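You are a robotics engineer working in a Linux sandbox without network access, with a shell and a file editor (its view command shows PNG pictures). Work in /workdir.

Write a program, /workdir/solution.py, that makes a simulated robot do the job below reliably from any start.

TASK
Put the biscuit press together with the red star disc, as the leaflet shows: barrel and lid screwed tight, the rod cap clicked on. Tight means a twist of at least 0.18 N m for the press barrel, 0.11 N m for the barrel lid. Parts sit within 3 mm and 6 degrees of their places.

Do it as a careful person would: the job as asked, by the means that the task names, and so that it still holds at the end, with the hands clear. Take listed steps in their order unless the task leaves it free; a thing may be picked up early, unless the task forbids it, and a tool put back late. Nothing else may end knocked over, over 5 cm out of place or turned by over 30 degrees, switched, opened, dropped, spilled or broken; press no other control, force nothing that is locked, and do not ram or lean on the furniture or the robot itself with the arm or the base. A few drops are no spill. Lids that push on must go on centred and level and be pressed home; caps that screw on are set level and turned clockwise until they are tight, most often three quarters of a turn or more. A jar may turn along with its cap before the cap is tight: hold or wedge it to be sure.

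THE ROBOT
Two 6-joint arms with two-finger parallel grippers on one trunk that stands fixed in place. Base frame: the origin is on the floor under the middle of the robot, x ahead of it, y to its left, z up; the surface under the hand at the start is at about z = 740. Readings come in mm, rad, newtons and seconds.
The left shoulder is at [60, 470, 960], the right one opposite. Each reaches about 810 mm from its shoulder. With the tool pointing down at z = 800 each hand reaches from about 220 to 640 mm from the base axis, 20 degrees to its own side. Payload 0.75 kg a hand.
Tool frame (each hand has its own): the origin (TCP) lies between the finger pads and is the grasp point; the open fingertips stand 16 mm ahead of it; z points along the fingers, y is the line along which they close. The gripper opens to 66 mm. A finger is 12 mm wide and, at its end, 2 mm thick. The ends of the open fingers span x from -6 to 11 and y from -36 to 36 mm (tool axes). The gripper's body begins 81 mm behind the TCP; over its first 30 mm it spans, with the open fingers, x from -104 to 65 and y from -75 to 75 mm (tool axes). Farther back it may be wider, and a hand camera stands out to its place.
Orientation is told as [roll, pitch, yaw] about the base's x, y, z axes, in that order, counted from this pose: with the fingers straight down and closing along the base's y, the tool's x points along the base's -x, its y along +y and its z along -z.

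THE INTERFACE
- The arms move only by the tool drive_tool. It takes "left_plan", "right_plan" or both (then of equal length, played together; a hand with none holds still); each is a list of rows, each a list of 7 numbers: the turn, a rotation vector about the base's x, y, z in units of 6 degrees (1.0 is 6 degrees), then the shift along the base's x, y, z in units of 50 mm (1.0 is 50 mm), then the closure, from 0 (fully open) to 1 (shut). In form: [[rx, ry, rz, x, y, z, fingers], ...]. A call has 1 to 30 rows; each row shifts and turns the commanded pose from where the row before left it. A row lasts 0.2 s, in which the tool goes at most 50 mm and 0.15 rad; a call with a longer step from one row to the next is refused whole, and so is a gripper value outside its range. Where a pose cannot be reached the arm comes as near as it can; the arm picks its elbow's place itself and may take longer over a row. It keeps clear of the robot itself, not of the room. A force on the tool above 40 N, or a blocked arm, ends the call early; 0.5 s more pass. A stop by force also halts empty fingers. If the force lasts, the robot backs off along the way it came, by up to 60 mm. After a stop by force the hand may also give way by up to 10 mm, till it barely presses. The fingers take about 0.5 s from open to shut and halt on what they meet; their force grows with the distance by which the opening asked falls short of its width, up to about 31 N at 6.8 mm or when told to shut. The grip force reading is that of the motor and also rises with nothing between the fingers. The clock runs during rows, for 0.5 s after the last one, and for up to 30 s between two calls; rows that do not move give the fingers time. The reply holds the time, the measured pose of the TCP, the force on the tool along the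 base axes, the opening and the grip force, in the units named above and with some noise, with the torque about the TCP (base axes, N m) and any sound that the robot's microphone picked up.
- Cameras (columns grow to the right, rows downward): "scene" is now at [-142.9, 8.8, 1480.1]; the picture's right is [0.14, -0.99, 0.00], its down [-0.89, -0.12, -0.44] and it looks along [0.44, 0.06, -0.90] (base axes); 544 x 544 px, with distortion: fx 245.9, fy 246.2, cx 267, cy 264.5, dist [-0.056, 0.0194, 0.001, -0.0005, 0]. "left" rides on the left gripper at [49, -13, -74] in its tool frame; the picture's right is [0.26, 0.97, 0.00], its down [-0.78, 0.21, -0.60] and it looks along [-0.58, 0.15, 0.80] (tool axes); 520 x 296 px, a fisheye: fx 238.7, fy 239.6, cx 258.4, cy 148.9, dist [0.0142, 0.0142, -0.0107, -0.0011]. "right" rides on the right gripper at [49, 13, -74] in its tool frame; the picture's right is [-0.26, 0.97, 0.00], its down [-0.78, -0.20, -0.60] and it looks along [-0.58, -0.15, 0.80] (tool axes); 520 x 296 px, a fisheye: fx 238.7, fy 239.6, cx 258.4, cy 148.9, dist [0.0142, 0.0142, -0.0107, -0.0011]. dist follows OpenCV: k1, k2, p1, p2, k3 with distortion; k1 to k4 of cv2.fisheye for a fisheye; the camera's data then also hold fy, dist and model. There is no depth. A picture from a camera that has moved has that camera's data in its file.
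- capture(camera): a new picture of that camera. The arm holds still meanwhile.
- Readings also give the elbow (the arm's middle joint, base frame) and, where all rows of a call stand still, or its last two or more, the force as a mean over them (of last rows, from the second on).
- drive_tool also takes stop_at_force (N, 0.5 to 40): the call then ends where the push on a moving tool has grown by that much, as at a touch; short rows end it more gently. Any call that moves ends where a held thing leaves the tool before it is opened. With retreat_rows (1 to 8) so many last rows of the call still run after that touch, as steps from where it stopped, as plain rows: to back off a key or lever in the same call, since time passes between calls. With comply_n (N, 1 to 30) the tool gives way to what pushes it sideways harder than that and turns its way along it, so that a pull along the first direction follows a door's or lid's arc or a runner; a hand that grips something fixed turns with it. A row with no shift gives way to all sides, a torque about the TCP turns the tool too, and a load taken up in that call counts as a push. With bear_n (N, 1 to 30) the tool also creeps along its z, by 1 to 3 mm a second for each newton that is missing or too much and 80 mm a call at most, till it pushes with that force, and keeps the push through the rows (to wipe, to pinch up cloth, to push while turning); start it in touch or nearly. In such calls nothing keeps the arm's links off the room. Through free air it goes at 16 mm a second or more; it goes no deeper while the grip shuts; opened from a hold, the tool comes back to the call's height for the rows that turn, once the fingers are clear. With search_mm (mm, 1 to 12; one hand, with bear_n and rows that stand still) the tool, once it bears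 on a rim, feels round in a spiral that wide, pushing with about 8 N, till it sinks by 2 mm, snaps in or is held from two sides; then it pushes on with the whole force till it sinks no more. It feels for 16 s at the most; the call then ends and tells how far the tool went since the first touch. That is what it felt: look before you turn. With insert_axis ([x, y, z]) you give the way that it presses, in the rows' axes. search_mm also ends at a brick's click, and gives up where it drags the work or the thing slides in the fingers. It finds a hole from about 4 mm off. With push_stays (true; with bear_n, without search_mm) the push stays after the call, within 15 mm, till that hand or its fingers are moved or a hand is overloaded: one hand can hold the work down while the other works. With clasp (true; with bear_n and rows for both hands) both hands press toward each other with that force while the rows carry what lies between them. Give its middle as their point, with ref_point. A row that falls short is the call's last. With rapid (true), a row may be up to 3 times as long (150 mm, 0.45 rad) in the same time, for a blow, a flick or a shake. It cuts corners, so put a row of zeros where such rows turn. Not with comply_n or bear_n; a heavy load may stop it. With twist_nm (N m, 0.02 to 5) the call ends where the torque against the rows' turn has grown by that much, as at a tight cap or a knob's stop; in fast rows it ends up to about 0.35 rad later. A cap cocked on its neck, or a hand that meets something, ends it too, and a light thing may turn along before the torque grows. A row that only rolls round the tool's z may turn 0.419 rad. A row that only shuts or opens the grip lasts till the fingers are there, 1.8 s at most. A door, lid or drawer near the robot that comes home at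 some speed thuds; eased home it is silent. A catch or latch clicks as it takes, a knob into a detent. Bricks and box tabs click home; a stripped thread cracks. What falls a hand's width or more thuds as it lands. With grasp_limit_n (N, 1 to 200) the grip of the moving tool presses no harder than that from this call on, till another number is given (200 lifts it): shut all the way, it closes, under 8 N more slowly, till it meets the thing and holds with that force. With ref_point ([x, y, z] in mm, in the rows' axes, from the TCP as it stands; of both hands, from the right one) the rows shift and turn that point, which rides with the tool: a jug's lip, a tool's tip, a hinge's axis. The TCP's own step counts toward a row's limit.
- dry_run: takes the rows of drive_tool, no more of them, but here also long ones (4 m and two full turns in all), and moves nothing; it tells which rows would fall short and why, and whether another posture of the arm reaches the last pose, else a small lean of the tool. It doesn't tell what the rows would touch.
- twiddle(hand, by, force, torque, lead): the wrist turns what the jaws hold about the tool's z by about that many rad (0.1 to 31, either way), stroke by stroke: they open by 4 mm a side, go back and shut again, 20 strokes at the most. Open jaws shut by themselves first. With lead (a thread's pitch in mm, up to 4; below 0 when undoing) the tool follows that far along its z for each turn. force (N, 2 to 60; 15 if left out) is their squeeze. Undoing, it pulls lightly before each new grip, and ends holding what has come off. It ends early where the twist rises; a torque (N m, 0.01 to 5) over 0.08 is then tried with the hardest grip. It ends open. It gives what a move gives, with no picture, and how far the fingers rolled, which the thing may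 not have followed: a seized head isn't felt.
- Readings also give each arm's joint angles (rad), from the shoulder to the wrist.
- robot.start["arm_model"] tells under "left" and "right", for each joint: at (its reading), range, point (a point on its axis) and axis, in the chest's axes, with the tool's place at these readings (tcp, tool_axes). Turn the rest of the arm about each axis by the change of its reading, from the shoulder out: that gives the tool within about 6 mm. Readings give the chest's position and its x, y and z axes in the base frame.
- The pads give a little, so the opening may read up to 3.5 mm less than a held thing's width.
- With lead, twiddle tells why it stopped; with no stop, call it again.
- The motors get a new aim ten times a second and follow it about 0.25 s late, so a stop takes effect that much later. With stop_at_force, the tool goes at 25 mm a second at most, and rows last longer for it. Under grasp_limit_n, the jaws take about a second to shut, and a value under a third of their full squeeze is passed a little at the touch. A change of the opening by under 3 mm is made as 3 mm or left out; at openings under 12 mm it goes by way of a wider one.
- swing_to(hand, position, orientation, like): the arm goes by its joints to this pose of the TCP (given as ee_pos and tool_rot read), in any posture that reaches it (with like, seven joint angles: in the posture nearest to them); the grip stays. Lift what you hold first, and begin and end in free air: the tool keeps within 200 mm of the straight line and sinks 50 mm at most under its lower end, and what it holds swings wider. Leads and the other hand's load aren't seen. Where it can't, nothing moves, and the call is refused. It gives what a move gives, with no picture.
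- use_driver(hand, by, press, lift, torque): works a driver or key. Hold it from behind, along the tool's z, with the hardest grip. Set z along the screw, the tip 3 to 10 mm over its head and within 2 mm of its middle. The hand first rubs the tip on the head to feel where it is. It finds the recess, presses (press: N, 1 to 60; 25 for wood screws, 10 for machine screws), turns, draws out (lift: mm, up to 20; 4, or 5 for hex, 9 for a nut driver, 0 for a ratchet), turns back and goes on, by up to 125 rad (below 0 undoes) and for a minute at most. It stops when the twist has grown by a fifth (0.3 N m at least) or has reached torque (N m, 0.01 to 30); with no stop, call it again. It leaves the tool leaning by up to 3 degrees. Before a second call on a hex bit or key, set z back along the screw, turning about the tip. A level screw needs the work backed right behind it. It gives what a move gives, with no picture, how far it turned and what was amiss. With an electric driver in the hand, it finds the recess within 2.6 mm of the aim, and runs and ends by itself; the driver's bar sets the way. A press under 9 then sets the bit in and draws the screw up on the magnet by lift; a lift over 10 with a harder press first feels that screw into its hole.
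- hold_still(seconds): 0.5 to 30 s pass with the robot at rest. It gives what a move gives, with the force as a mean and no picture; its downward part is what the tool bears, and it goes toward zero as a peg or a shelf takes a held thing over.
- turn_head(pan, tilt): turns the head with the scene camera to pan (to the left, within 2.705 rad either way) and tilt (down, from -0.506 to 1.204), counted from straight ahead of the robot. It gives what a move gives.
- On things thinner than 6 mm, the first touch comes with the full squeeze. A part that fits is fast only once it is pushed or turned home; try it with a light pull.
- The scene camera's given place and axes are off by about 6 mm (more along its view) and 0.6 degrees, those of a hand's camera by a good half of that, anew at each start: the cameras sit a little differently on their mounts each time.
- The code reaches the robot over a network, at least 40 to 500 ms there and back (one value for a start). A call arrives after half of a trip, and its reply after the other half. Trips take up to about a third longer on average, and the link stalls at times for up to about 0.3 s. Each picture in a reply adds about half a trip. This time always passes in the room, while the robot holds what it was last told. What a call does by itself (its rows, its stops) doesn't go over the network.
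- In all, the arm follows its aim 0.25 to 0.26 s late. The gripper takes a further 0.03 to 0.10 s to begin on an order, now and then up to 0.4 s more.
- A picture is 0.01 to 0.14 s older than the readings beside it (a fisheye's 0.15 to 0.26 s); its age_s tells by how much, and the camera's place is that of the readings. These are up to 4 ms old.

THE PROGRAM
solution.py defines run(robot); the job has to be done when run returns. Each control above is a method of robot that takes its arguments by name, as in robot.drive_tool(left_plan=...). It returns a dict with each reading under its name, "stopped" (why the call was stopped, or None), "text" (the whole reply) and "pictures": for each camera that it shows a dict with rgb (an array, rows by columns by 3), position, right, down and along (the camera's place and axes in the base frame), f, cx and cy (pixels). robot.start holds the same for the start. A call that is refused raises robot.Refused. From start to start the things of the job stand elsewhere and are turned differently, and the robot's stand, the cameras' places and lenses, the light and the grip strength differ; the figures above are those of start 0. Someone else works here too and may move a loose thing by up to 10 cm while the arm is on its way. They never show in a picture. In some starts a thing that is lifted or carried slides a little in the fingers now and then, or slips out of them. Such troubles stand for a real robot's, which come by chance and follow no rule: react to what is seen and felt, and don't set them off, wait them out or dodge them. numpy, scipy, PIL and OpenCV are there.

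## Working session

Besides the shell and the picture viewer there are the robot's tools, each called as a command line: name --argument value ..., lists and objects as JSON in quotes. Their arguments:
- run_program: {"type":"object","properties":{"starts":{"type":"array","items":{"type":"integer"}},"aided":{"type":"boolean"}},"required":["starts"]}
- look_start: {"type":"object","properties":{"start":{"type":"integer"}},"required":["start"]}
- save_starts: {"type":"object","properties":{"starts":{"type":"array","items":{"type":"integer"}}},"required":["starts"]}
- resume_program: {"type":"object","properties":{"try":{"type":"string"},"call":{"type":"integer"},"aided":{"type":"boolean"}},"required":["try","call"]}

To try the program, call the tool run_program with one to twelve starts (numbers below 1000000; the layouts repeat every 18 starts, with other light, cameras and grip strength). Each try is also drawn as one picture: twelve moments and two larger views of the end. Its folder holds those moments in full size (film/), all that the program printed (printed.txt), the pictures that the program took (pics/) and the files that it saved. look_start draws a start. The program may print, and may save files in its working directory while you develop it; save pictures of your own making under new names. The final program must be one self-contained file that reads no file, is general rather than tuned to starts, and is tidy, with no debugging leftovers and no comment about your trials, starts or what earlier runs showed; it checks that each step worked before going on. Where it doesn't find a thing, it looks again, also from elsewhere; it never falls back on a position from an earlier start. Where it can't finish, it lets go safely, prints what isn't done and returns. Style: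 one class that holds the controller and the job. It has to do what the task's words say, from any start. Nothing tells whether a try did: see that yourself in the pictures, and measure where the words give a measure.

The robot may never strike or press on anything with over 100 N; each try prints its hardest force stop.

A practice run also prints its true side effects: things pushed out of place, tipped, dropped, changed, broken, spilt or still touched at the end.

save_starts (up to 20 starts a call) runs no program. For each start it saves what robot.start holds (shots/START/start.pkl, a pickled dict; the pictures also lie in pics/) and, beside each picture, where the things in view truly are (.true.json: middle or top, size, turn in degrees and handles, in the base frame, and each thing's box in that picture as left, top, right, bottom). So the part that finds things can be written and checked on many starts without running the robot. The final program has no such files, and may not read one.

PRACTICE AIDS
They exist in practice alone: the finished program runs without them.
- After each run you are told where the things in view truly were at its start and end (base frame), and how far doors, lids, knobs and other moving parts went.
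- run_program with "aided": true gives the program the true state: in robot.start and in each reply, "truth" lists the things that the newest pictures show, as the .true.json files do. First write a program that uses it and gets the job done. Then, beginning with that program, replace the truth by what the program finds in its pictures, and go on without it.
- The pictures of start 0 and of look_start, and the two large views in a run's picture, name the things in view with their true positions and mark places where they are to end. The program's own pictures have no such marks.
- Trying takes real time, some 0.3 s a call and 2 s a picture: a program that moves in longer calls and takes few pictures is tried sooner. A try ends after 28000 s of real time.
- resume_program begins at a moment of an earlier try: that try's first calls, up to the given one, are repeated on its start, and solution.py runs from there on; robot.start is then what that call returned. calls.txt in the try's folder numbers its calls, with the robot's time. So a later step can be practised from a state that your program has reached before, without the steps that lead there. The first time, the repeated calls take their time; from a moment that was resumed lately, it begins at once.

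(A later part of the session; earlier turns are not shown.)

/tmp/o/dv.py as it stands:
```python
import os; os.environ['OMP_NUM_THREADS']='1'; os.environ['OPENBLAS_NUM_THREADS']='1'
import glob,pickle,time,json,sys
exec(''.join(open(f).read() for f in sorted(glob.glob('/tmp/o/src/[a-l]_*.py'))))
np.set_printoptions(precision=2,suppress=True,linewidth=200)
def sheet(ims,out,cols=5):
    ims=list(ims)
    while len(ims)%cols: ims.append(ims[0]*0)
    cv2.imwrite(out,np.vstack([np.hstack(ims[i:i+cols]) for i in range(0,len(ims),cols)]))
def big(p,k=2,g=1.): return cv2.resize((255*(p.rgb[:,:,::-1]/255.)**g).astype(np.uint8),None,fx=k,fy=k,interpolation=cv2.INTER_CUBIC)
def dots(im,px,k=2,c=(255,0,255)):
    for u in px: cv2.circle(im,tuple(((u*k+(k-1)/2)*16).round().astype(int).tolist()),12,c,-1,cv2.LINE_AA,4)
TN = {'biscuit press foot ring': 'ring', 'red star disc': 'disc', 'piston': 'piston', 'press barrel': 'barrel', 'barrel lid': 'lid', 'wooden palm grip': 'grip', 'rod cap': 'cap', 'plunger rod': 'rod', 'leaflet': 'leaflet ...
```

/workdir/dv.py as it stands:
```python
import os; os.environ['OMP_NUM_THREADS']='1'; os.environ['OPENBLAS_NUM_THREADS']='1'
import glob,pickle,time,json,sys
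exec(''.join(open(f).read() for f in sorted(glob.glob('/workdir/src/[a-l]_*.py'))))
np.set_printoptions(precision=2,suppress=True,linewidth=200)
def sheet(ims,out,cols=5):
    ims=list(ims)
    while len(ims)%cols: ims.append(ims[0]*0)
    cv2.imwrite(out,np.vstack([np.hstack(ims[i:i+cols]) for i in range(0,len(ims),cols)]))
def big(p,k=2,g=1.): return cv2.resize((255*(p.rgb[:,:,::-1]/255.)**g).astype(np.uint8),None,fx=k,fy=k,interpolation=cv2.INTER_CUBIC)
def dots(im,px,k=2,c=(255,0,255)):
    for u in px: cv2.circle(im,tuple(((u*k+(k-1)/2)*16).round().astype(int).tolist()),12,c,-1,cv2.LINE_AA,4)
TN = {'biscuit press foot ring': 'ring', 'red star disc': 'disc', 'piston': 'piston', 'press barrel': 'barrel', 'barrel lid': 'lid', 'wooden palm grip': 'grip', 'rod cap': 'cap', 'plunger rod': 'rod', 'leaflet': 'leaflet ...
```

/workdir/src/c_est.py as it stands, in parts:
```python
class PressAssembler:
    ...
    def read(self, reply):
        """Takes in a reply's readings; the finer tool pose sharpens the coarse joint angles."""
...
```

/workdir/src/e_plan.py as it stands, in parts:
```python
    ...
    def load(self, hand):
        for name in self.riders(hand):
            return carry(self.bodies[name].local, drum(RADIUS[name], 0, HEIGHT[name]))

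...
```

```bash
cd /workdir; cut -c1-200 runs/021_start87/log.txt | head -90
```

```text
#113 t262 plan ring right cost 0.0 lean 0 h 44 w 30 [ 1.1  0.7  1.1  0.   1.3 -0.3]
#117 t269 r ring 0.68/472 d0.1,0.3 s0
#120 t273 r ring 0.61/586 d0.1,0.3 s0
#125 t281 r ring 0.56/511 d0.4,0.3 s1
#126 t281 red 0.9452718
#128 t286 felt 6.25 18.9 [('disc', [312.0, -5.0, 770.0], 22, -106.0), ('ring', [314.0, -4.0, 760.0], 0, -46.0)]
#130 t290 prodded 8.06 0.0 [('disc', [312.0, -5.0, 770.0], 22, -106.0), ('ring', [314.0, -4.0, 760.0], 0, -46.0)]
#133 t300 felt 7.29 19.5 [('disc', [314.0, -3.0, 770.0], 22, -106.0), ('ring', [315.0, -2.0, 760.0], 0, -46.0)]
#135 t303 prodded 9.01 0.0 [('disc', [315.0, -1.0, 770.0], 22, -106.0), ('ring', [316.0, -1.0, 760.0], 0, -46.0)]
#140 t315 felt 3.06 11.1 [('disc', [315.0, -1.0, 770.0], 22, -106.0), ('ring', [316.0, -1.0, 760.0], 0, -46.0)]
#142 t318 prodded 3.07 2.4 [('disc', [315.0, -1.0, 770.0], 22, -106.0), ('ring', [316.0, -1.0, 760.0], 0, -46.0)]
#146 t327 SETBACK fit_disc the disc doesn't lie flat in the ring
#146 t327 plan ring right cost 0.0 lean 0 h 44 w 30 [1.1 0.7 1.1 0.  1.3 0.5]
#149 t332 r ring 0.63/516 d3.8,0.4 s4
#152 t336 r ring 0.62/586 d1.1,0.6 s1
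#155 t340 r ring 0.55/515 d0.6,0.7 s1
#156 t340 red 0.9516394
#158 t346 felt 2.61 12.3 [('disc', [315.0, -1.0, 770.0], 22, -106.0), ('ring', [316.0, -1.0, 760.0], 0, -46.0)]
#160 t349 prodded 2.92 0.2 [('disc', [315.0, -1.0, 770.0], 22, -106.0), ('ring', [316.0, -1.0, 760.0], 0, -46.0)]
#164 t361 felt 9.07 19.9 [('disc', [316.0, 2.0, 770.0], 22, -106.0), ('ring', [317.0, 2.0, 760.0], 0, -46.0)]
#166 t364 prodded 9.38 -0.7 [('disc', [316.0, 2.0, 770.0], 22, -106.0), ('ring', [317.0, 2.0, 760.0], 0, -46.0)]
#170 t374 felt 8.64 20.3 [('disc', [317.0, 5.0, 770.0], 22, -106.0), ('ring', [319.0, 5.0, 760.0], 0, -46.0)]
#172 t378 prodded 8.95 3.4 [('disc', [317.0, 5.0, 770.0], 22, -107.0), ('ring', [319.0, 5.0, 760.0], 0, -46.0)]
#176 t386 SETBACK fit_disc the disc doesn't lie flat in the ring
#176 t386 plan ring right cost 0.0 lean 0 h 44 w 30 [ 1.1  0.7  1.1  0.   1.3 -0.3]
#179 t391 r ring 0.66/509 d7.7,0.2 s13
#183 t397 r ring 0.62/573 d3.1,0.8 s7
#184 t397 r ring 0.58/505 d2.2,1.1 s2
#185 t397 red 0.9439102
#187 t403 felt 8.19 17.8 [('disc', [318.0, 7.0, 770.0], 22, -106.0), ('ring', [320.0, 7.0, 760.0], 0, -46.0)]
#189 t406 prodded 8.28 3.4 [('disc', [318.0, 7.0, 770.0], 22, -106.0), ('ring', [320.0, 7.0, 760.0], 0, -46.0)]
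#193 t418 felt 8.31 20.7 [('disc', [319.0, 8.0, 770.0], 22, -107.0), ('ring', [320.0, 8.0, 760.0], 0, -46.0)]
#195 t421 prodded 8.9 -0.1 [('disc', [319.0, 9.0, 770.0], 22, -107.0), ('ring', [321.0, 10.0, 760.0], 0, -46.0)]
#198 t430 felt 8.63 23.0 [('disc', [320.0, 10.0, 770.0], 22, -107.0), ('ring', [321.0, 10.0, 760.0], 0, -46.0)]
#200 t433 prodded 8.73 1.7 [('disc', [320.0, 10.0, 770.0], 22, -107.0), ('ring', [321.0, 10.0, 760.0], 0, -46.0)]
#204 t441 SETBACK fit_disc the disc doesn't lie flat in the ring
#204 t441 plan ring right cost 0.0 lean 0 h 44 w 30 [1.1 0.8 1.1 0.  1.3 0.5]
#207 t446 r ring 0.64/538 d12.2,0.3 s40
#211 t452 r ring 0.64/579 d1.6,0.8 s2
#213 t454 r ring 0.57/513 d0.6,0.6 s1
#214 t454 red 0.9472041
#216 t460 felt 3.03 10.5 [('disc', [320.0, 10.0, 770.0], 22, -106.0), ('ring', [321.0, 10.0, 760.0], 0, -46.0)]
#219 t465 prodded 3.02 -0.4 [('disc', [320.0, 10.0, 770.0], 22, -106.0), ('ring', [321.0, 10.0, 760.0], 0, -46.0)]
#226 t483 felt 9.06 22.2 [('disc', [321.0, 12.0, 770.0], 22, -106.0), ('ring', [322.0, 13.0, 760.0], 0, -46.0)]
#228 t486 prodded 9.46 3.8 [('disc', [322.0, 14.0, 770.0], 22, -106.0), ('ring', [323.0, 14.0, 760.0], 0, -46.0)]
#233 t498 felt 9.22 19.8 [('disc', [323.0, 17.0, 770.0], 22, -107.0), ('ring', [325.0, 17.0, 760.0], 0, -46.0)]
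#235 t501 prodded 9.42 1.0 [('disc', [323.0, 17.0, 770.0], 22, -107.0), ('ring', [325.0, 18.0, 760.0], 0, -46.0)]
#239 t509 SETBACK fit_disc the disc doesn't lie flat in the ring
#239 t509 plan ring right cost 0.0 lean 0 h 44 w 30 [ 1.1  0.8  1.   0.   1.3 -0.3]
#242 t514 r ring 0.60/521 d10.2,0.2 s19
#245 t518 r ring 0.62/569 d3.2,1.0 s7
#247 t521 r ring 0.58/499 d2.4,0.9 s5
#248 t521 red 0.9443013
#250 t526 felt 6.55 16.4 [('disc', [324.0, 18.0, 770.0], 22, -107.0), ('ring', [325.0, 18.0, 760.0], 0, -47.0)]
#252 t530 prodded 6.64 3.5 [('disc', [324.0, 18.0, 770.0], 22, -107.0), ('ring', [325.0, 18.0, 760.0], 0, -46.0)]
#256 t541 felt 6.91 22.6 [('disc', [325.0, 20.0, 770.0], 22, -107.0), ('ring', [326.0, 21.0, 760.0], 0, -47.0)]
#259 t546 prodded 7.11 3.9 [('disc', [325.0, 20.0, 770.0], 22, -107.0), ('ring', [326.0, 21.0, 760.0], 0, -47.0)]
#262 t555 felt 8.13 19.8 [('disc', [326.0, 23.0, 770.0], 22, -107.0), ('ring', [327.0, 23.0, 760.0], 0, -47.0)]
#265 t560 prodded 8.35 0.8 [('disc', [326.0, 23.0, 770.0], 22, -107.0), ('ring', [327.0, 23.0, 760.0], 0, -47.0)]
#269 t568 SETBACK fit_disc the disc doesn't lie flat in the ring
#269 t568 plan ring left cost 0.0 lean 0 h 44 w 30 [-1.1  0.7  1.2 -0.   1.2 -0. ]
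#274 t585 l ring 0.63/574 d15.3,0.4 s56
#278 t591 l ring 0.65/525 d0.5,0.4 s0
#281 t595 l ring 0.52/499 d1.0,0.5 s4
#282 t595 red 0.9002111
#284 t601 felt 4.57 10.5 [('disc', [326.0, 22.0, 770.0], 22, -107.0), ('ring', [328.0, 22.0, 760.0], 0, -46.0)]
#286 t604 prodded 5.05 0.8 [('disc', [326.0, 22.0, 770.0], 22, -107.0), ('ring', [328.0, 22.0, 760.0], 0, -46.0)]
#289 t614 felt 2.54 19.8 [('disc', [327.0, 20.0, 770.0], 22, -106.0), ('ring', [328.0, 21.0, 760.0], 0, -46.0)]
#292 t620 prodded 2.97 1.2 [('disc', [327.0, 20.0, 770.0], 22, -106.0), ('ring', [328.0, 21.0, 760.0], 0, -46.0)]
#297 t632 felt 6.33 18.1 [('disc', [327.0, 20.0, 770.0], 22, -106.0), ('ring', [328.0, 20.0, 760.0], 0, -46.0)]
#300 t637 prodded 6.82 0.7 [('disc', [327.0, 19.0, 770.0], 22, -106.0), ('ring', [328.0, 20.0, 760.0], 0, -46.0)]
#304 t646 SETBACK fit_disc the disc doesn't lie flat in the ring
#304 t646 plan ring left cost 0.0 lean 0 h 44 w 30 [-1.   0.7  1.3 -0.   1.2 -0.8]
#307 t651 l ring 0.70/508 d2.8,0.3 s2
#310 t655 l ring 0.67/582 d0.3,0.7 s1
#311 t655 l ring 0.51/500 d0.4,0.5 s1
#312 t655 red 0.93174106
#314 t662 felt 5.28 16.0 [('disc', [327.0, 19.0, 770.0], 22, -106.0), ('ring', [328.0, 20.0, 760.0], 0, -46.0)]
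#316 t665 prodded 5.35 3.3 [('disc', [327.0, 18.0, 770.0], 22, -106.0), ('ring', [328.0, 19.0, 760.0], 0, -46.0)]
#319 t674 felt 6.29 14.9 [('disc', [327.0, 18.0, 770.0], 22, -106.0), ('ring', [329.0, 18.0, 760.0], 0, -46.0)]
#321 t678 prodded 6.7 4.1 [('disc', [328.0, 16.0, 770.0], 21, -105.0), ('ring', [329.0, 17.0, 760.0], 0, -46.0)]
#324 t686 felt 6.89 19.4 [('disc', [329.0, 15.0, 770.0], 21, -105.0), ('ring', [330.0, 15.0, 760.0], 0, -45.0)]
#327 t691 prodded 7.17 3.8 [('disc', [329.0, 15.0, 770.0], 21, -105.0), ('ring', [330.0, 15.0, 760.0], 0, -45.0)]
#331 t699 SETBACK fit_disc the disc doesn't lie flat in the ring
#331 t699 plan ring left cost 0.0 lean 0 h 44 w 30 [-1.   0.7  1.2 -0.   1.2  0. ]
#334 t704 l ring 0.71/543 d6.1,0.1 s8
#337 t709 l ring 0.69/579 d1.7,0.8 s3
#339 t711 l ring 0.58/500 d1.1,0.4 s1
#340 t711 red 0.9168088
#343 t718 felt 7.14 17.1 [('disc', [329.0, 14.0, 770.0], 21, -105.0), ('ring', [330.0, 15.0, 760.0], 0, -45.0)]
```

```bash
cd /workdir; cat calls.py; python3 calls.py 020_start87 62-77 disc | cut -c1-220; python3 - <<'EOF'
import pickle
exec(open('dv.py').read())
L=pickle.load(open('runs/020_start87/log.pkl','rb'))
last=None
for n,k,kw,r in L['calls']:
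    t={x['name']:x for x in r.get('truth') or []}
    d=t.get('red star disc'); g=t.get('biscuit press foot ring'); b=t.get('press barrel')
    if d and g and 140<n<600:
        key=(d['tilt'],d['centre'][2])
        if key!=last: print(n,k,d['centre'],d['tilt'],g['centre'],g['tilt'],b and (b['centre'],b['tilt']),r['left_ft_force'],r['right_ft_force'])
        last=key
EOF
```

```text
import pickle,sys,glob
d=glob.glob('runs/*'+sys.argv[1]+'*')[-1]; lo,hi=map(int,sys.argv[2].split('-')); L=pickle.load(open(d+'/log.pkl','rb')) if 0 else None
exec(open('dv.py').read())
L=pickle.load(open(d+'/log.pkl','rb'))
for n,k,kw,r in L['calls']:
    if lo<=n<=hi and k!='capture':
        h=kw.get('hand') or ('left' if 'left_plan' in kw else 'right')
        T={TN.get(t['name']):t for t in r.get('truth') or []}
        print(n,k[:5],h[0],r[h+'_ee_pos'],r[h+'_ft_force'],r[h+'_ft_torque'][2],'w',r[h+'_width'],r[h+'_grasp_force'],*[f"{x} {[int(v) for v in T[x]['centre']]} {T[x]['tilt']}" for x in sys.argv[3:] if x in T])
63 drive l [312.5, -10.8, 806.5] [-1.5, 3.1, -1.6] -0.01 w 43.2 25.8 disc [313, -4, 788] 1
64 drive l [312.7, -11.1, 807.0] [-0.3, 0.1, 0.2] 0.0 w 43.2 25.6 disc [313, -4, 789] 1
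65 drive l [311.8, -11.4, 806.3] [0.5, -1.1, -0.1] -0.01 w 43.2 25.9 disc [313, -5, 788] 1
66 drive l [310.7, -9.4, 800.2] [-1.7, 4.3, -0.4] -0.05 w 43.2 25.8 disc [312, -3, 782] 1
67 drive l [311.6, -10.9, 805.0] [0.6, -1.0, -1.0] 0.0 w 43.2 25.7 disc [313, -4, 787] 1
68 drive l [311.5, -9.9, 802.6] [-0.2, 0.1, -0.7] -0.02 w 43.2 26.3 disc [312, -3, 785] 1
69 drive l [311.4, -9.5, 800.3] [-0.4, 0.4, -1.0] 0.04 w 43.2 25.8 disc [312, -3, 782] 1
70 drive l [312.7, -12.0, 801.5] [-0.5, 1.2, -0.3] -0.01 w 43.2 26.0 disc [314, -5, 783] 1
71 drive l [310.9, -11.8, 801.7] [-0.4, -0.4, -0.7] 0.0 w 43.2 25.9 disc [312, -5, 784] 1
72 drive l [311.6, -10.8, 802.0] [0.5, 0.6, -0.7] -0.02 w 43.2 25.9 disc [313, -4, 784] 1
73 drive l [311.5, -10.8, 802.1] [0.3, -1.4, -0.8] 0.0 w 43.2 25.8 disc [313, -4, 784] 1
74 drive l [311.8, -10.5, 802.4] [0.5, 0.1, 0.0] -0.01 w 51.1 0.0 disc [311, -4, 770] 22
75 drive l [310.0, -9.7, 848.6] [-2.0, 2.7, -0.2] 0.02 w 51.1 0.1 disc [311, -4, 770] 22
141 drive_tool [312.0, -5.0, 770.0] 22 [314.0, -4.0, 760.0] 0 ([502.0, 203.0, 773.0], 87) [0.3, -0.3, 0.8] [1.2, -1.0, -0.5]
188 drive_tool [313.0, -5.0, 769.0] 20 [314.0, -4.0, 760.0] 0 ([313.0, -5.0, 830.0], 1) [0.4, 1.9, 4.3] [0.0, 1.1, -0.4]
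189 drive_tool [313.0, -5.0, 769.0] 19 [314.0, -4.0, 760.0] 0 ([314.0, -6.0, 829.0], 1) [-1.8, 2.8, 6.2] [0.7, 1.0, -0.5]
190 drive_tool [313.0, -5.0, 769.0] 18 [314.0, -4.0, 760.0] 0 ([314.0, -6.0, 830.0], 0) [0.9, -0.9, -0.9] [0.2, 0.5, -0.8]
193 drive_tool [313.0, -5.0, 769.0] 19 [314.0, -4.0, 760.0] 0 ([314.0, -5.0, 830.0], 1) [-2.2, 1.7, -0.2] [0.6, 1.2, -0.7]
197 drive_tool [313.0, -5.0, 769.0] 18 [314.0, -4.0, 760.0] 0 ([314.0, -5.0, 829.0], 1) [-1.0, 2.6, 5.9] [0.4, 0.5, -0.6]Traceback (most recent call last):
  File "<stdin>", line 10, in <module>
KeyError: 'left_ft_force'
```

```bash
cd /workdir; python3 - <<'EOF'
import pickle
exec(open('dv.py').read())
L=pickle.load(open('runs/020_start87/log.pkl','rb'))
last=None
for n,k,kw,r in L['calls']:
    t={x['name']:x for x in r.get('truth') or []}
    d=t.get('red star disc'); g=t.get('biscuit press foot ring'); b=t.get('press barrel')
    if d and g and 140<n<600 and k!='capture':
        key=(d['tilt'],d['centre'][2])
        if key!=last: print(n,k,d['centre'],d['tilt'],g['centre'],g['tilt'],b and (b['centre'],b['tilt']),r['left_ft_force'],r['right_ft_force'])
        last=key
print()
# how the disc lands in every run
import glob
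for f in sorted(glob.glob('runs/01[3-9]_start*/log.pkl')+glob.glob('runs/020_start*/log.pkl')):
    try: L=pickle.load(open(f,'rb'))
    except Exception as e: print(f,e); continue
    prev=None
    for n,k,kw,r in L['calls']:
        t={x['name']:x for x in r.get('truth') or []}
        d=t.get('red star disc'); g=t.get('biscuit press foot ring')
        if d and g and k!='capture':
            off=np.subtract(d['centre'],g['centre'])
            if np.hypot(*off[:2])<6 and off[2]<18 and prev is not None:
                h='left' if 'left_plan' in kw else 'right'
                print(f[5:16],n,'before',prev,'after',off,d['tilt'],r[h+'_width']); break
            prev=(off,d['tilt'])
EOF
```

```text
141 drive_tool [312.0, -5.0, 770.0] 22 [314.0, -4.0, 760.0] 0 ([502.0, 203.0, 773.0], 87) [0.3, -0.3, 0.8] [1.2, -1.0, -0.5]
188 drive_tool [313.0, -5.0, 769.0] 20 [314.0, -4.0, 760.0] 0 ([313.0, -5.0, 830.0], 1) [0.4, 1.9, 4.3] [0.0, 1.1, -0.4]
189 drive_tool [313.0, -5.0, 769.0] 19 [314.0, -4.0, 760.0] 0 ([314.0, -6.0, 829.0], 1) [-1.8, 2.8, 6.2] [0.7, 1.0, -0.5]
190 drive_tool [313.0, -5.0, 769.0] 18 [314.0, -4.0, 760.0] 0 ([314.0, -6.0, 830.0], 0) [0.9, -0.9, -0.9] [0.2, 0.5, -0.8]
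193 drive_tool [313.0, -5.0, 769.0] 19 [314.0, -4.0, 760.0] 0 ([314.0, -5.0, 830.0], 1) [-2.2, 1.7, -0.2] [0.6, 1.2, -0.7]
197 drive_tool [313.0, -5.0, 769.0] 18 [314.0, -4.0, 760.0] 0 ([314.0, -5.0, 829.0], 1) [-1.0, 2.6, 5.9] [0.4, 0.5, -0.6]
214 drive_tool [313.0, -5.0, 769.0] 19 [314.0, -5.0, 760.0] 0 ([316.0, -5.0, 830.0], 1) [-2.1, 3.6, 3.1] [1.0, 0.4, 0.4]
215 drive_tool [313.0, -5.0, 769.0] 18 [314.0, -5.0, 760.0] 0 ([316.0, -6.0, 829.0], 1) [-2.3, 4.0, 6.9] [0.8, 1.2, -0.2]
228 drive_tool [312.0, -5.0, 769.0] 19 [314.0, -5.0, 760.0] 0 ([313.0, -4.0, 828.0], 2) [-2.2, 3.1, 3.7] [0.0, 0.4, -0.1]
229 drive_tool [312.0, -5.0, 770.0] 19 [314.0, -5.0, 760.0] 0 ([315.0, -6.0, 836.0], 2) [-0.6, 0.0, -1.5] [0.2, 0.3, 0.2]
237 drive_tool [312.0, -5.0, 770.0] 20 [314.0, -5.0, 760.0] 0 ([314.0, -7.0, 831.0], 0) [1.1, -0.5, -0.6] [-1.1, 0.2, -1.0]
238 drive_tool [312.0, -5.0, 769.0] 18 [314.0, -5.0, 760.0] 0 ([314.0, -7.0, 829.0], 0) [-0.9, 3.7, 4.7] [0.6, -0.2, -0.3]
240 drive_tool [312.0, -5.0, 769.0] 19 [314.0, -5.0, 760.0] 0 ([315.0, -7.0, 832.0], 0) [0.3, 0.7, -1.6] [0.2, 0.3, -0.3]
251 drive_tool [312.0, -5.0, 770.0] 19 [314.0, -5.0, 760.0] 0 ([315.0, -5.0, 830.0], 1) [1.0, 0.1, -1.0] [0.2, 0.4, 0.0]
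252 drive_tool [312.0, -5.0, 769.0] 18 [314.0, -5.0, 760.0] 0 ([315.0, -5.0, 829.0], 1) [-2.5, 3.9, 5.4] [-0.6, 0.9, 0.5]
265 drive_tool [312.0, -6.0, 770.0] 19 [313.0, -6.0, 760.0] 0 ([313.0, -7.0, 828.0], 2) [-0.9, 4.7, 7.2] [-0.2, -0.4, -0.2]
266 drive_tool [312.0, -6.0, 770.0] 20 [313.0, -6.0, 760.0] 0 ([313.0, -8.0, 833.0], 1) [0.4, -1.1, -1.8] [-0.4, 0.1, 0.2]
285 drive_tool [312.0, -6.0, 769.0] 19 [313.0, -6.0, 760.0] 0 ([314.0, -7.0, 830.0], 0) [-1.4, 1.5, 3.3] [0.5, 0.9, -0.4]
286 drive_tool [312.0, -6.0, 769.0] 18 [313.0, -6.0, 760.0] 0 ([314.0, -7.0, 829.0], 0) [-0.3, 2.8, 5.1] [0.1, 0.4, -0.6]
301 drive_tool [312.0, -6.0, 769.0] 17 [313.0, -6.0, 760.0] 0 ([313.0, -5.0, 828.0], 1) [-1.3, 3.3, 5.6] [-0.1, -0.1, 0.0]
316 drive_tool [312.0, -6.0, 769.0] 18 [313.0, -6.0, 760.0] 0 ([314.0, -8.0, 829.0], 2) [-1.5, 3.8, 4.3] [2.6, 1.8, -0.3]
342 drive_tool [311.0, -7.0, 769.0] 17 [313.0, -6.0, 760.0] 0 ([314.0, -6.0, 828.0], 2) [-0.9, 1.8, 4.6] [0.1, 1.0, -0.6]
343 drive_tool [311.0, -7.0, 769.0] 16 [313.0, -6.0, 760.0] 0 ([315.0, -6.0, 827.0], 3) [-3.5, 3.4, 7.1] [-0.6, 0.3, 0.1]
347 drive_tool [311.0, -7.0, 769.0] 17 [313.0, -6.0, 760.0] 0 ([315.0, -6.0, 828.0], 3) [-0.5, 1.2, 3.4] [-0.1, 0.6, 0.1]
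348 drive_tool [311.0, -7.0, 769.0] 16 [313.0, -6.0, 760.0] 0 ([316.0, -6.0, 827.0], 4) [-2.1, 3.3, 6.1] [-0.4, 0.4, -0.7]
349 drive_tool [312.0, -7.0, 769.0] 17 [313.0, -7.0, 760.0] 0 ([316.0, -6.0, 828.0], 3) [2.8, -1.5, -1.2] [0.4, -0.6, 0.3]
350 drive_tool [312.0, -7.0, 769.0] 18 [313.0, -7.0, 760.0] 0 ([316.0, -6.0, 829.0], 4) [2.7, -0.8, -0.7] [0.3, 1.1, 0.0]
351 drive_tool [312.0, -7.0, 770.0] 19 [313.0, -7.0, 760.0] 0 ([316.0, -6.0, 829.0], 4) [1.6, -1.6, -0.4] [1.2, 0.4, -0.7]
361 drive_tool [312.0, -7.0, 769.0] 18 [313.0, -7.0, 760.0] 0 ([314.0, -6.0, 829.0], 1) [-1.7, 1.9, 4.7] [0.8, 0.9, -1.0]
362 drive_tool [312.0, -7.0, 769.0] 17 [313.0, -7.0, 760.0] 0 ([314.0, -6.0, 828.0], 2) [-1.9, 2.5, 5.2] [2.0, 0.4, -0.9]
370 drive_tool [311.0, -7.0, 769.0] 18 [313.0, -7.0, 760.0] 0 ([312.0, -8.0, 828.0], 1) [-0.5, 3.3, 3.9] [0.1, 0.4, -0.4]
389 drive_tool [311.0, -7.0, 769.0] 17 [313.0, -7.0, 760.0] 0 ([313.0, -8.0, 829.0], 1) [-0.5, 1.9, 4.7] [0.3, 0.5, -0.1]
422 drive_tool [311.0, -8.0, 769.0] 18 [313.0, -7.0, 760.0] 0 ([313.0, -9.0, 828.0], 2) [-2.6, 4.7, 6.2] [0.5, -0.6, -0.7]
430 drive_tool [311.0, -8.0, 769.0] 17 [313.0, -7.0, 760.0] 0 ([315.0, -7.0, 829.0], 1) [-2.3, 3.0, 5.5] [-0.5, -0.9, 0.2]
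443 drive_tool [311.0, -8.0, 769.0] 16 [313.0, -7.0, 760.0] 0 ([313.0, -7.0, 828.0], 2) [-3.7, 3.8, 6.6] [0.9, 1.4, 0.1]
450 drive_tool [311.0, -8.0, 769.0] 17 [313.0, -7.0, 760.0] 0 ([314.0, -8.0, 829.0], 2) [-2.2, 4.1, 4.0] [0.6, 0.9, 0.0]
452 drive_tool [311.0, -8.0, 769.0] 18 [313.0, -8.0, 760.0] 0 ([316.0, -9.0, 834.0], 2) [0.3, -1.0, -0.5] [1.8, 0.7, -0.8]
465 drive_tool [311.0, -8.0, 769.0] 17 [313.0, -8.0, 760.0] 0 ([314.0, -6.0, 829.0], 1) [-0.5, 1.3, 4.6] [-0.7, 0.3, -1.1]
474 drive_tool [311.0, -8.0, 769.0] 18 [313.0, -8.0, 760.0] 0 ([312.0, -8.0, 828.0], 2) [-0.7, 3.1, 4.4] [0.0, 0.9, -0.6]
496 drive_tool [311.0, -8.0, 769.0] 17 [312.0, -8.0, 760.0] 0 ([313.0, -9.0, 829.0], 1) [-3.6, 4.3, 6.0] [0.2, 1.2, -0.2]
509 drive_tool [311.0, -8.0, 769.0] 16 [312.0, -8.0, 760.0] 0 ([314.0, -9.0, 828.0], 2) [-2.3, 4.7, 7.1] [0.4, -0.2, -0.1]
510 drive_tool [312.0, -8.0, 764.0] 0 [313.0, -9.0, 760.0] 0 ([314.0, -10.0, 829.0], 1) [-0.9, 0.0, -2.0] [-0.8, -0.4, 0.9]

015_start39 243 before (array([0., 0., 4.]), 0) after [0. 0. 4.] 0 65.8
016_start39 71 before (array([ 0.,  1., 18.]), 3) after [0. 1. 4.] 0 53.0
016_start41 66 before (array([-1.,  0., 21.]), 3) after [-1.  0.  4.] 0 53.3
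016_start48 65 before (array([ 0.,  0., 19.]), 2) after [ 0. -1.  4.] 0 53.4
017_start39 242 before (array([1., 0., 4.]), 0) after [1. 0. 4.] 0 20.4
018_start36 61 before (array([-1.,  1., 22.]), 1) after [1. 1. 4.] 0 52.8
018_start39 81 before (array([ 0.,  1., 21.]), 1) after [0. 1. 4.] 0 53.2
018_start41 63 before (array([ 0.,  1., 22.]), 0) after [0. 1. 4.] 0 53.3
018_start43 66 before (array([ 0.,  0., 20.]), 1) after [-1.  0.  4.] 0 52.8
018_start45 62 before (array([ 0.,  2., 21.]), 3) after [0. 0. 4.] 0 53.0
019_start54 69 before (array([ 1.,  1., 22.]), 3) after [-1.  0.  4.] 0 52.9
019_start55 67 before (array([-1.,  2., 23.]), 2) after [0. 1. 4.] 0 53.0
019_start56 66 before (array([ 1., -1., 19.]), 1) after [0. 1. 4.] 0 53.3
019_start57 62 before (array([-1.,  1., 23.]), 1) after [0. 0. 4.] 0 53.3
019_start58 125 before (array([ 1., -2., 25.]), 178) after [-1.  1.  4.] 180 48.8
019_start60 43 before (array([-1.,  0., 22.]), 1) after [-1.  0.  4.] 0 53.3
019_start61 69 before (array([-1.,  1., 20.]), 1) after [0. 0. 4.] 0 53.3
019_start62 74 before (array([-1.,  0., 21.]), 1) after [1. 1. 4.] 0 53.2
019_start63 42 before (array([ 0., -2., 22.]), 4) after [-1. -2. 10.] 33 52.9
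019_start67 72 before (array([-1.,  0., 21.]), 2) after [-1.  0.  4.] 0 53.1
019_start68 69 before (array([-1.,  0., 20.]), 2) after [1. 0. 4.] 0 53.8
019_start70 62 before (array([-1.,  0., 23.]), 2) after [-1.  0.  4.] 0 54.5
020_start74 95 before (array([ 1.,  0., 23.]), 2) after [1. 0. 4.] 0 51.2
020_start76 77 before (array([ 0., -1., 23.]), 1) after [0. 0. 4.] 0 51.2
020_start77 101 before (array([ 0., -1., 24.]), 2) after [-1.  0.  4.] 0 51.1
020_start78 82 before (array([ 0., -1., 22.]), 1) after [1. 0. 4.] 0 51.1
020_start80 69 before (array([ 0.,  0., 22.]), 1) after [0. 0. 4.] 0 51.4
020_start82 73 before (array([ 1., -2., 24.]), 2) after [0. 1. 4.] 0 51.6
020_start83 71 before (array([ 0., -1., 24.]), 1) after [-1. -1.  4.] 0 51.1
020_start84 66 before (array([ 0., -1., 23.]), 2) after [0. 1. 4.] 0 52.3
020_start85 96 before (array([ 1.,  0., 23.]), 1) after [1. 0. 4.] 0 51.0
020_start86 78 before (array([ 0.,  0., 21.]), 2) after [-1.  0.  4.] 0 52.1
020_start87 74 before (array([ 0.,  0., 24.]), 1) after [-1.  0. 10.] 22 51.1
020_start89 104 before (array([-1., -1., 22.]), 2) after [-1. -1.  4.] 0 51.1
```

```bash
cd /workdir; python3 calls.py 021_start87 126-146 disc ring | cut -c1-220;  python3 calls.py 021_start87 162-175 disc ring | cut -c1-220; python3 calls.py 020_start87 505-512 disc barrel; grep -n 'SETBACK\|CHECKP' runs/019_start63/log.txt | head; python3 calls.py 019_start63 40-130 disc barrel | awk '{print}' | cut -c1-160 | head -70
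```

```text
127 drive r [315.7, -5.6, 802.0] [0.9, 1.7, -0.2] 0.06 w 29.6 0.0 disc [312, -5, 770] 22 ring [314, -4, 760] 0
128 drive r [317.0, -3.9, 794.3] [-0.6, -3.1, 18.9] 0.06 w 29.6 0.1 disc [312, -5, 770] 22 ring [314, -4, 760] 0
129 drive r [317.1, -4.0, 794.2] [0.4, -1.9, 26.6] 0.1 w 29.6 0.1 disc [312, -5, 770] 22 ring [314, -4, 760] 0
130 drive r [317.4, -3.0, 796.1] [-1.1, -2.9, 0.0] -0.02 w 29.6 0.2 disc [312, -5, 770] 22 ring [314, -4, 760] 0
131 drive r [316.9, -3.9, 805.6] [-0.2, -2.0, -0.7] -0.02 w 29.6 0.0 disc [312, -5, 770] 22 ring [314, -4, 760] 0
132 drive r [317.1, -9.1, 802.7] [-1.7, -2.9, -0.3] -0.05 w 29.6 0.0 disc [312, -5, 770] 22 ring [314, -4, 760] 0
133 drive r [318.5, -7.9, 795.4] [-3.9, -7.8, 19.5] 0.03 w 30.9 3.3 disc [314, -3, 770] 22 ring [315, -2, 760] 0
134 drive r [319.6, -6.5, 795.2] [-2.7, -6.0, 31.7] 0.07 w 31.3 4.1 disc [315, -1, 770] 22 ring [316, -1, 760] 0
135 drive r [320.1, -5.4, 797.1] [-2.4, -3.0, 0.0] -0.01 w 29.6 0.1 disc [315, -1, 770] 22 ring [316, -1, 760] 0
136 drive r [318.9, -8.6, 801.3] [-0.9, -0.1, -0.2] 0.01 w 29.6 0.0 disc [315, -1, 770] 22 ring [316, -1, 760] 0
137 drive r [315.4, -6.9, 797.6] [-0.4, -1.4, -0.3] -0.03 w 29.6 0.1 disc [315, -1, 770] 22 ring [316, -1, 760] 0
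138 drive r [318.8, -4.5, 804.3] [-1.3, -2.3, -0.5] -0.04 w 29.6 0.0 disc [315, -1, 770] 22 ring [316, -1, 760] 0
139 drive r [317.8, -5.6, 804.3] [-1.2, -1.2, -0.3] -0.02 w 29.6 0.0 disc [315, -1, 770] 22 ring [316, -1, 760] 0
140 drive r [319.1, -3.1, 791.2] [0.0, -1.1, 11.1] 0.03 w 29.4 0.0 disc [315, -1, 770] 22 ring [316, -1, 760] 0
141 drive r [319.2, -3.3, 791.0] [1.8, -0.7, 30.0] 0.05 w 29.4 0.1 disc [315, -1, 770] 22 ring [316, -1, 760] 0
142 drive r [319.1, -2.9, 791.2] [-1.2, -1.7, 2.4] -0.01 w 29.5 0.3 disc [315, -1, 770] 22 ring [316, -1, 760] 0
143 drive r [318.3, -4.3, 804.2] [-0.2, -1.9, -0.4] 0.0 w 29.6 0.0 disc [315, -1, 770] 22 ring [316, -1, 760] 0
144 drive r [317.6, -4.1, 804.4] [0.8, 0.1, -0.7] 0.01 w 29.6 0.1 disc [315, -1, 770] 22 ring [316, -1, 760] 0
145 drive r [318.1, -4.1, 803.9] [1.2, 2.7, -1.2] 0.01 w 65.7 0.0 disc [315, -1, 770] 22 ring [316, -1, 760] 0
146 drive r [317.6, -3.6, 850.3] [-1.3, -2.7, -1.5] -0.04 w 65.7 0.0 disc [315, -1, 770] 22 ring [316, -1, 760] 0
162 drive r [314.6, -2.8, 802.8] [1.0, 0.9, 0.3] 0.03 w 29.6 0.0 disc [315, -1, 770] 22 ring [316, -1, 760] 0
163 drive r [313.9, -4.0, 803.5] [-0.6, -2.4, -1.2] 0.0 w 29.6 0.0 disc [315, -1, 770] 22 ring [316, -1, 760] 0
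164 drive r [315.4, -1.6, 796.5] [-3.5, -7.2, 19.9] 0.08 w 30.6 2.4 disc [316, 2, 770] 22 ring [317, 2, 760] 0
165 drive r [315.6, -1.6, 796.5] [-2.1, -4.2, 30.4] 0.06 w 30.7 3.4 disc [316, 2, 770] 22 ring [317, 2, 760] 0
166 drive r [315.1, -1.2, 796.8] [-1.2, -3.3, -0.7] 0.02 w 29.6 0.0 disc [316, 2, 770] 22 ring [317, 2, 760] 0
167 drive r [314.4, -2.7, 801.7] [-0.2, -1.4, -0.4] 0.01 w 29.6 0.0 disc [316, 2, 770] 22 ring [317, 2, 760] 0
168 drive r [314.9, -2.5, 797.7] [0.6, 2.3, -0.8] 0.05 w 29.6 0.1 disc [316, 2, 770] 22 ring [317, 2, 760] 0
169 drive r [316.0, -4.1, 797.2] [1.3, 2.3, -1.2] -0.03 w 29.6 0.0 disc [316, 2, 770] 22 ring [317, 2, 760] 0
170 drive r [317.3, -2.7, 796.0] [-1.4, -3.2, 20.3] 0.1 w 29.9 0.6 disc [317, 5, 770] 22 ring [319, 5, 760] 0
171 drive r [317.3, -2.8, 796.0] [0.3, -3.0, 27.9] 0.1 w 29.8 0.6 disc [317, 5, 770] 22 ring [319, 5, 760] 0
172 drive r [316.6, -2.8, 796.3] [2.9, 6.3, 3.4] -0.07 w 29.6 0.3 disc [317, 5, 770] 22 ring [319, 5, 760] 0
173 drive r [315.4, -6.4, 799.3] [1.3, 1.6, -0.5] 0.01 w 29.6 0.0 disc [317, 4, 770] 22 ring [318, 4, 760] 0
174 drive r [314.8, -6.7, 799.0] [1.5, 2.6, -1.4] 0.02 w 29.6 0.0 disc [317, 4, 770] 22 ring [318, 4, 760] 0
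175 drive r [314.4, -6.6, 799.1] [1.0, 2.5, -1.2] 0.01 w 65.7 0.0 disc [317, 4, 770] 22 ring [318, 4, 760] 0
505 drive l [327.0, -4.6, 850.8] [-0.6, 1.8, -0.4] 0.09 w 50.3 25.7 disc [311, -8, 769] 17 barrel [314, -9, 833] 1
508 drive l [326.4, -4.6, 846.4] [-2.1, 3.2, 4.3] 0.0 w 50.3 25.8 disc [311, -8, 769] 17 barrel [313, -9, 828] 1
509 drive l [327.2, -4.9, 845.7] [-2.3, 4.7, 7.1] -0.04 w 50.3 25.6 disc [311, -8, 769] 16 barrel [314, -9, 828] 2
510 drive l [327.1, -5.7, 846.5] [-0.9, 0.0, -2.0] 0.03 w 50.3 25.8 disc [312, -8, 764] 0 barrel [314, -10, 829] 1
27:#13 t47 CHECKPOINT survey
47:#44 t117 SETBACK fit_disc the disc doesn't sit right
55:#66 t168 SETBACK fit_disc the disc isn't between the fingers
65:#84 t210 SETBACK fit_disc the disc isn't between the fingers
74:#98 t244 SETBACK fit_disc the disc isn't between the fingers
83:#118 t280 SETBACK fit_disc the disc isn't between the fingers
87:#119 t280 CHECKPOINT fit_disc
142:#235 t575 CHECKPOINT fit_barrel
166:#272 t660 CHECKPOINT fit_piston
212:#332 t793 CHECKPOINT fit_rod
40 drive l [334.0, -2.1, 796.6] [1.3, -1.5, 6.5] 0.02 w 43.2 32.9 disc [335, 6, 782] 3 barrel [392, 186, 773] 87
41 drive l [334.1, -2.3, 796.9] [-0.8, 0.7, -0.8] -0.06 w 43.2 32.9 disc [335, 6, 782] 4 barrel [392, 186, 773] 87
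42 drive l [333.9, -5.0, 796.9] [1.1, -3.2, 0.2] -0.02 w 52.9 0.1 disc [338, 7, 770] 33 barrel [392, 186, 773] 87
43 drive l [334.7, -5.4, 841.3] [-1.2, 2.6, -0.9] -0.04 w 53.3 0.1 disc [338, 7, 770] 33 barrel [392, 186, 773] 87
45 drive r [293.6, -107.1, 871.0] [0.8, 0.7, -0.1] 0.11 w 65.9 0.1 disc [338, 7, 770] 33 barrel [392, 186, 773] 87
46 drive r [380.6, -143.0, 914.2] [0.5, -0.8, 0.2] 0.0 w 65.9 0.0 disc [338, 7, 770] 33 barrel [392, 186, 773] 87
47 swing r [430.2, -209.0, 944.5] [0.8, 0.0, -1.8] 0.06 w 65.9 0.1 disc [338, 7, 770] 33 barrel [392, 186, 773] 87
48 drive r [273.3, -398.0, 1032.2] [0.8, 1.5, 0.3] -0.01 w 65.9 0.0 disc [338, 7, 770] 33 barrel [392, 186, 773] 87
49 drive r [239.2, -372.9, 1106.4] [0.5, 0.7, -0.5] -0.01 w 65.9 0.0 disc [338, 7, 770] 33 barrel [392, 186, 773] 87
50 drive r [254.5, -364.2, 1056.9] [0.6, 0.8, 0.2] 0.0 w 65.9 0.1 disc [338, 7, 770] 33 barrel [392, 186, 773] 87
51 drive l [335.2, -6.9, 843.7] [1.3, -2.7, 1.0] -0.01 w 65.9 0.0 disc [338, 7, 770] 33 barrel [392, 186, 773] 87
52 drive l [339.4, 1.0, 827.4] [1.4, -1.3, 0.2] -0.01 w 65.9 0.0 disc [338, 7, 770] 33 barrel [392, 186, 773] 87
54 drive l [341.7, 0.0, 805.4] [-1.7, 2.7, 0.2] 0.03 w 65.9 0.0 disc [338, 7, 770] 33 barrel [392, 186, 773] 87
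56 drive l [339.1, 1.4, 803.5] [-0.7, 0.4, -0.8] -0.04 w 65.9 0.1 disc [338, 7, 770] 33 barrel [392, 186, 773] 87
57 drive l [338.9, 1.5, 793.1] [0.4, -0.2, -0.7] -0.02 w 65.9 0.1 disc [338, 7, 770] 33 barrel [392, 186, 773] 87
59 drive l [339.3, 0.7, 790.5] [1.3, -2.0, -0.2] -0.01 w 65.9 0.1 disc [338, 7, 770] 33 barrel [392, 186, 773] 87
60 drive l [339.2, 1.9, 791.1] [-2.0, 3.8, -1.4] -0.01 w 65.9 0.0 disc [338, 7, 770] 33 barrel [392, 186, 773] 87
61 drive l [338.9, 1.1, 789.8] [1.2, -0.4, -0.4] 0.01 w 65.9 0.1 disc [338, 7, 770] 33 barrel [392, 186, 773] 87
62 drive l [339.2, 2.4, 789.6] [-1.3, 2.6, -1.0] 0.0 w 65.9 0.1 disc [338, 7, 770] 33 barrel [392, 186, 773] 87
63 drive l [339.4, 2.2, 789.8] [0.5, 0.2, 0.4] 0.01 w 54.4 33.2 disc [339, 7, 770] 30 barrel [392, 186, 773] 87
64 drive l [339.4, 2.2, 789.8] [0.5, 0.5, -0.6] 0.0 w 54.4 32.8 disc [339, 7, 770] 30 barrel [392, 186, 773] 87
65 drive l [339.6, 2.2, 791.7] [-2.4, 2.9, -0.1] 0.01 w 64.4 0.0 disc [339, 7, 770] 30 barrel [392, 186, 773] 87
66 drive l [341.6, -0.5, 817.4] [0.5, 2.0, -0.5] 0.01 w 64.4 0.1 disc [339, 7, 770] 30 barrel [392, 186, 773] 87
68 drive l [341.7, -0.7, 817.8] [-0.5, 1.1, -0.6] 0.04 w 64.4 0.1 disc [339, 7, 770] 30 barrel [392, 186, 773] 87
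69 drive l [304.4, 50.3, 847.9] [0.5, -1.0, -0.7] 0.0 w 64.4 0.1 disc [339, 7, 770] 30 barrel [392, 186, 773] 87
71 drive l [254.7, 363.1, 1058.1] [0.6, 0.1, 0.0] -0.01 w 64.4 0.1 disc [339, 7, 770] 30 barrel [392, 186, 773] 87
72 drive r [334.6, 9.3, 821.2] [-1.3, -1.7, -0.5] -0.03 w 65.9 0.1 disc [339, 7, 770] 30 barrel [392, 186, 773] 87
74 drive r [341.9, 11.6, 802.8] [1.8, 2.7, 0.1] 0.02 w 65.9 0.0 disc [339, 7, 770] 30 barrel [392, 186, 773] 87
76 drive r [340.9, 14.1, 803.1] [0.8, 0.9, -1.0] -0.01 w 65.9 0.0 disc [339, 7, 770] 30 barrel [392, 186, 773] 87
77 drive r [340.0, 15.7, 801.5] [1.5, 0.5, -1.2] 0.02 w 65.9 0.0 disc [339, 7, 770] 30 barrel [392, 186, 773] 87
78 drive r [339.1, 18.0, 801.5] [1.9, 4.1, 0.1] 0.0 w 65.9 0.0 disc [339, 7, 770] 30 barrel [392, 186, 773] 87
79 drive r [339.0, 16.8, 790.9] [1.7, 4.4, -1.0] -0.05 w 65.9 0.1 disc [339, 7, 770] 30 barrel [392, 186, 773] 87
81 drive r [339.4, 16.6, 790.8] [3.1, 5.9, 1.3] -0.02 w 53.6 33.0 disc [338, 9, 770] 30 barrel [392, 186, 773] 87
82 drive r [339.3, 16.6, 790.9] [0.7, -1.4, -0.3] -0.03 w 53.6 32.8 disc [338, 9, 770] 30 barrel [392, 186, 773] 87
83 drive r [339.5, 16.8, 791.2] [-1.4, -1.9, -0.6] 0.0 w 63.7 0.0 disc [338, 9, 770] 30 barrel [392, 186, 773] 87
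84 drive r [340.8, 19.8, 816.3] [0.8, 1.1, 0.2] 0.01 w 63.7 0.1 disc [338, 9, 770] 30 barrel [392, 186, 773] 87
86 drive r [253.0, -364.1, 1058.9] [2.3, 2.4, 1.4] -0.01 w 63.7 0.1 disc [338, 9, 770] 30 barrel [392, 186, 773] 87
87 drive r [252.3, -364.6, 1058.7] [0.1, 1.0, -2.0] -0.01 w 63.7 0.1 disc [338, 9, 770] 30 barrel [392, 186, 773] 87
88 drive l [335.8, 3.6, 831.1] [-2.0, 3.7, -0.4] -0.03 w 64.4 0.1 disc [338, 9, 770] 30 barrel [392, 186, 773] 87
90 drive l [333.8, 4.3, 806.0] [1.7, -4.3, -1.0] 0.01 w 64.4 0.2 disc [338, 9, 770] 30 barrel [392, 186, 773] 87
92 drive l [333.7, 5.8, 793.6] [0.9, -2.4, -0.4] 0.04 w 64.4 0.1 disc [338, 9, 770] 30 barrel [392, 186, 773] 87
94 drive l [334.8, 4.5, 796.2] [1.5, -1.4, -1.1] -0.02 w 64.4 0.0 disc [338, 9, 770] 30 barrel [392, 186, 773] 87
95 drive l [335.1, 4.6, 797.3] [1.0, -1.1, 0.2] -0.02 w 0.0 22.7 disc [344, 28, 764] 0 barrel [392, 186, 773] 87
96 drive l [335.2, 4.6, 797.5] [-1.0, 0.8, -0.1] -0.02 w 0.0 22.7 disc [344, 28, 764] 0 barrel [392, 186, 773] 87
97 drive l [334.9, 5.2, 798.2] [-2.1, 3.2, -1.6] -0.01 w 10.1 0.0 disc [344, 28, 764] 0 barrel [392, 186, 773] 87
98 drive l [335.7, 4.6, 824.6] [-2.2, 3.2, 0.7] 0.02 w 10.1 0.1 disc [344, 28, 764] 0 barrel [392, 186, 773] 87
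100 drive l [335.6, 3.9, 826.4] [0.8, -0.1, -0.9] -0.01 w 65.9 0.0 disc [344, 28, 764] 0 barrel [392, 186, 773] 87
101 drive l [344.0, 21.4, 836.3] [-1.1, 2.1, -0.6] 0.01 w 65.9 0.0 disc [344, 28, 764] 0 barrel [392, 186, 773] 87
103 drive l [342.6, 24.9, 802.6] [-0.3, 1.6, -0.6] 0.0 w 65.9 0.1 disc [344, 28, 764] 0 barrel [392, 186, 773] 87
105 drive l [345.5, 20.9, 803.5] [1.8, -3.3, 0.2] -0.02 w 65.9 0.0 disc [344, 28, 764] 0 barrel [392, 186, 773] 87
106 drive l [344.5, 22.5, 803.0] [-1.3, 1.6, -1.0] 0.06 w 65.9 0.1 disc [344, 28, 764] 0 barrel [392, 186, 773] 87
107 drive l [344.2, 21.2, 795.0] [-1.5, 2.8, 0.3] -0.01 w 65.9 0.1 disc [344, 28, 764] 0 barrel [392, 186, 773] 87
109 drive l [344.9, 21.6, 794.5] [-1.9, 2.0, -0.6] 0.01 w 65.9 0.1 disc [344, 28, 764] 0 barrel [392, 186, 773] 87
110 drive l [345.2, 21.7, 793.0] [0.9, -0.2, -0.3] -0.02 w 65.9 0.1 disc [344, 28, 764] 0 barrel [392, 186, 773] 87
111 drive l [345.3, 21.7, 793.1] [1.7, -1.3, -1.2] 0.01 w 65.9 0.0 disc [344, 28, 764] 0 barrel [392, 186, 773] 87
112 drive l [345.0, 22.1, 792.8] [2.0, -3.8, 0.0] -0.01 w 65.9 0.0 disc [344, 28, 764] 0 barrel [392, 186, 773] 87
113 drive l [343.2, 22.4, 792.7] [-0.8, 0.8, -0.7] -0.01 w 65.9 0.1 disc [344, 28, 764] 0 barrel [392, 186, 773] 87
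114 drive l [344.1, 22.6, 792.9] [-0.2, 0.5, -0.2] -0.03 w 65.9 0.0 disc [344, 28, 764] 0 barrel [392, 186, 773] 87
115 drive l [344.1, 22.5, 793.1] [-1.3, 1.6, 0.1] 0.01 w 54.0 32.9 disc [344, 28, 764] 0 barrel [392, 186, 773] 87
116 drive l [343.9, 22.8, 793.3] [-2.2, 2.8, 0.5] 0.01 w 54.0 33.2 disc [344, 29, 764] 0 barrel [392, 186, 773] 87
117 drive l [343.6, 23.2, 793.9] [-2.1, 2.2, 0.7] -0.01 w 64.1 0.0 disc [344, 28, 764] 0 barrel [392, 186, 773] 87
118 drive l [343.6, 23.8, 819.1] [-1.6, 2.2, -1.1] 0.03 w 64.1 0.0 disc [344, 28, 764] 0 barrel [392, 186, 773] 87
120 drive l [344.0, 23.4, 820.0] [-0.5, -0.4, 0.1] 0.0 w 64.1 0.1 disc [344, 28, 764] 0 barrel [392, 186, 773] 87
121 drive l [394.5, 130.0, 829.5] [3.3, -2.9, -1.0] 0.0 w 64.1 0.1 disc [344, 28, 764] 0 barrel [392, 186, 773] 87
122 drive l [414.3, 223.5, 844.6] [1.4, -1.2, -0.2] -0.02 w 64.1 0.2 disc [344, 28, 764] 0 barrel [392, 186, 773] 87
124 drive l [436.8, 177.8, 842.0] [-0.1, -0.2, -0.9] -0.01 w 64.1 0.0 disc [344, 28, 764] 0 barrel [392, 186, 773] 87
126 drive l [421.6, 179.2, 814.5] [-1.4, 1.4, -1.9] 0.0 w 64.1 0.0 disc [344, 28, 764] 0 barrel [392, 186, 773] 87
128 drive l [423.3, 178.4, 813.9] [3.9, -1.6, -1.1] -0.02 w 64.1 0.1 disc [344, 28, 764] 0 barrel [392, 186, 773] 87
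129 drive l [405.0, 180.5, 780.4] [-0.9, 0.9, 0.1] 0.03 w 64.1 0.0 disc [344, 28, 764] 0 barrel [392, 186, 773] 87
```

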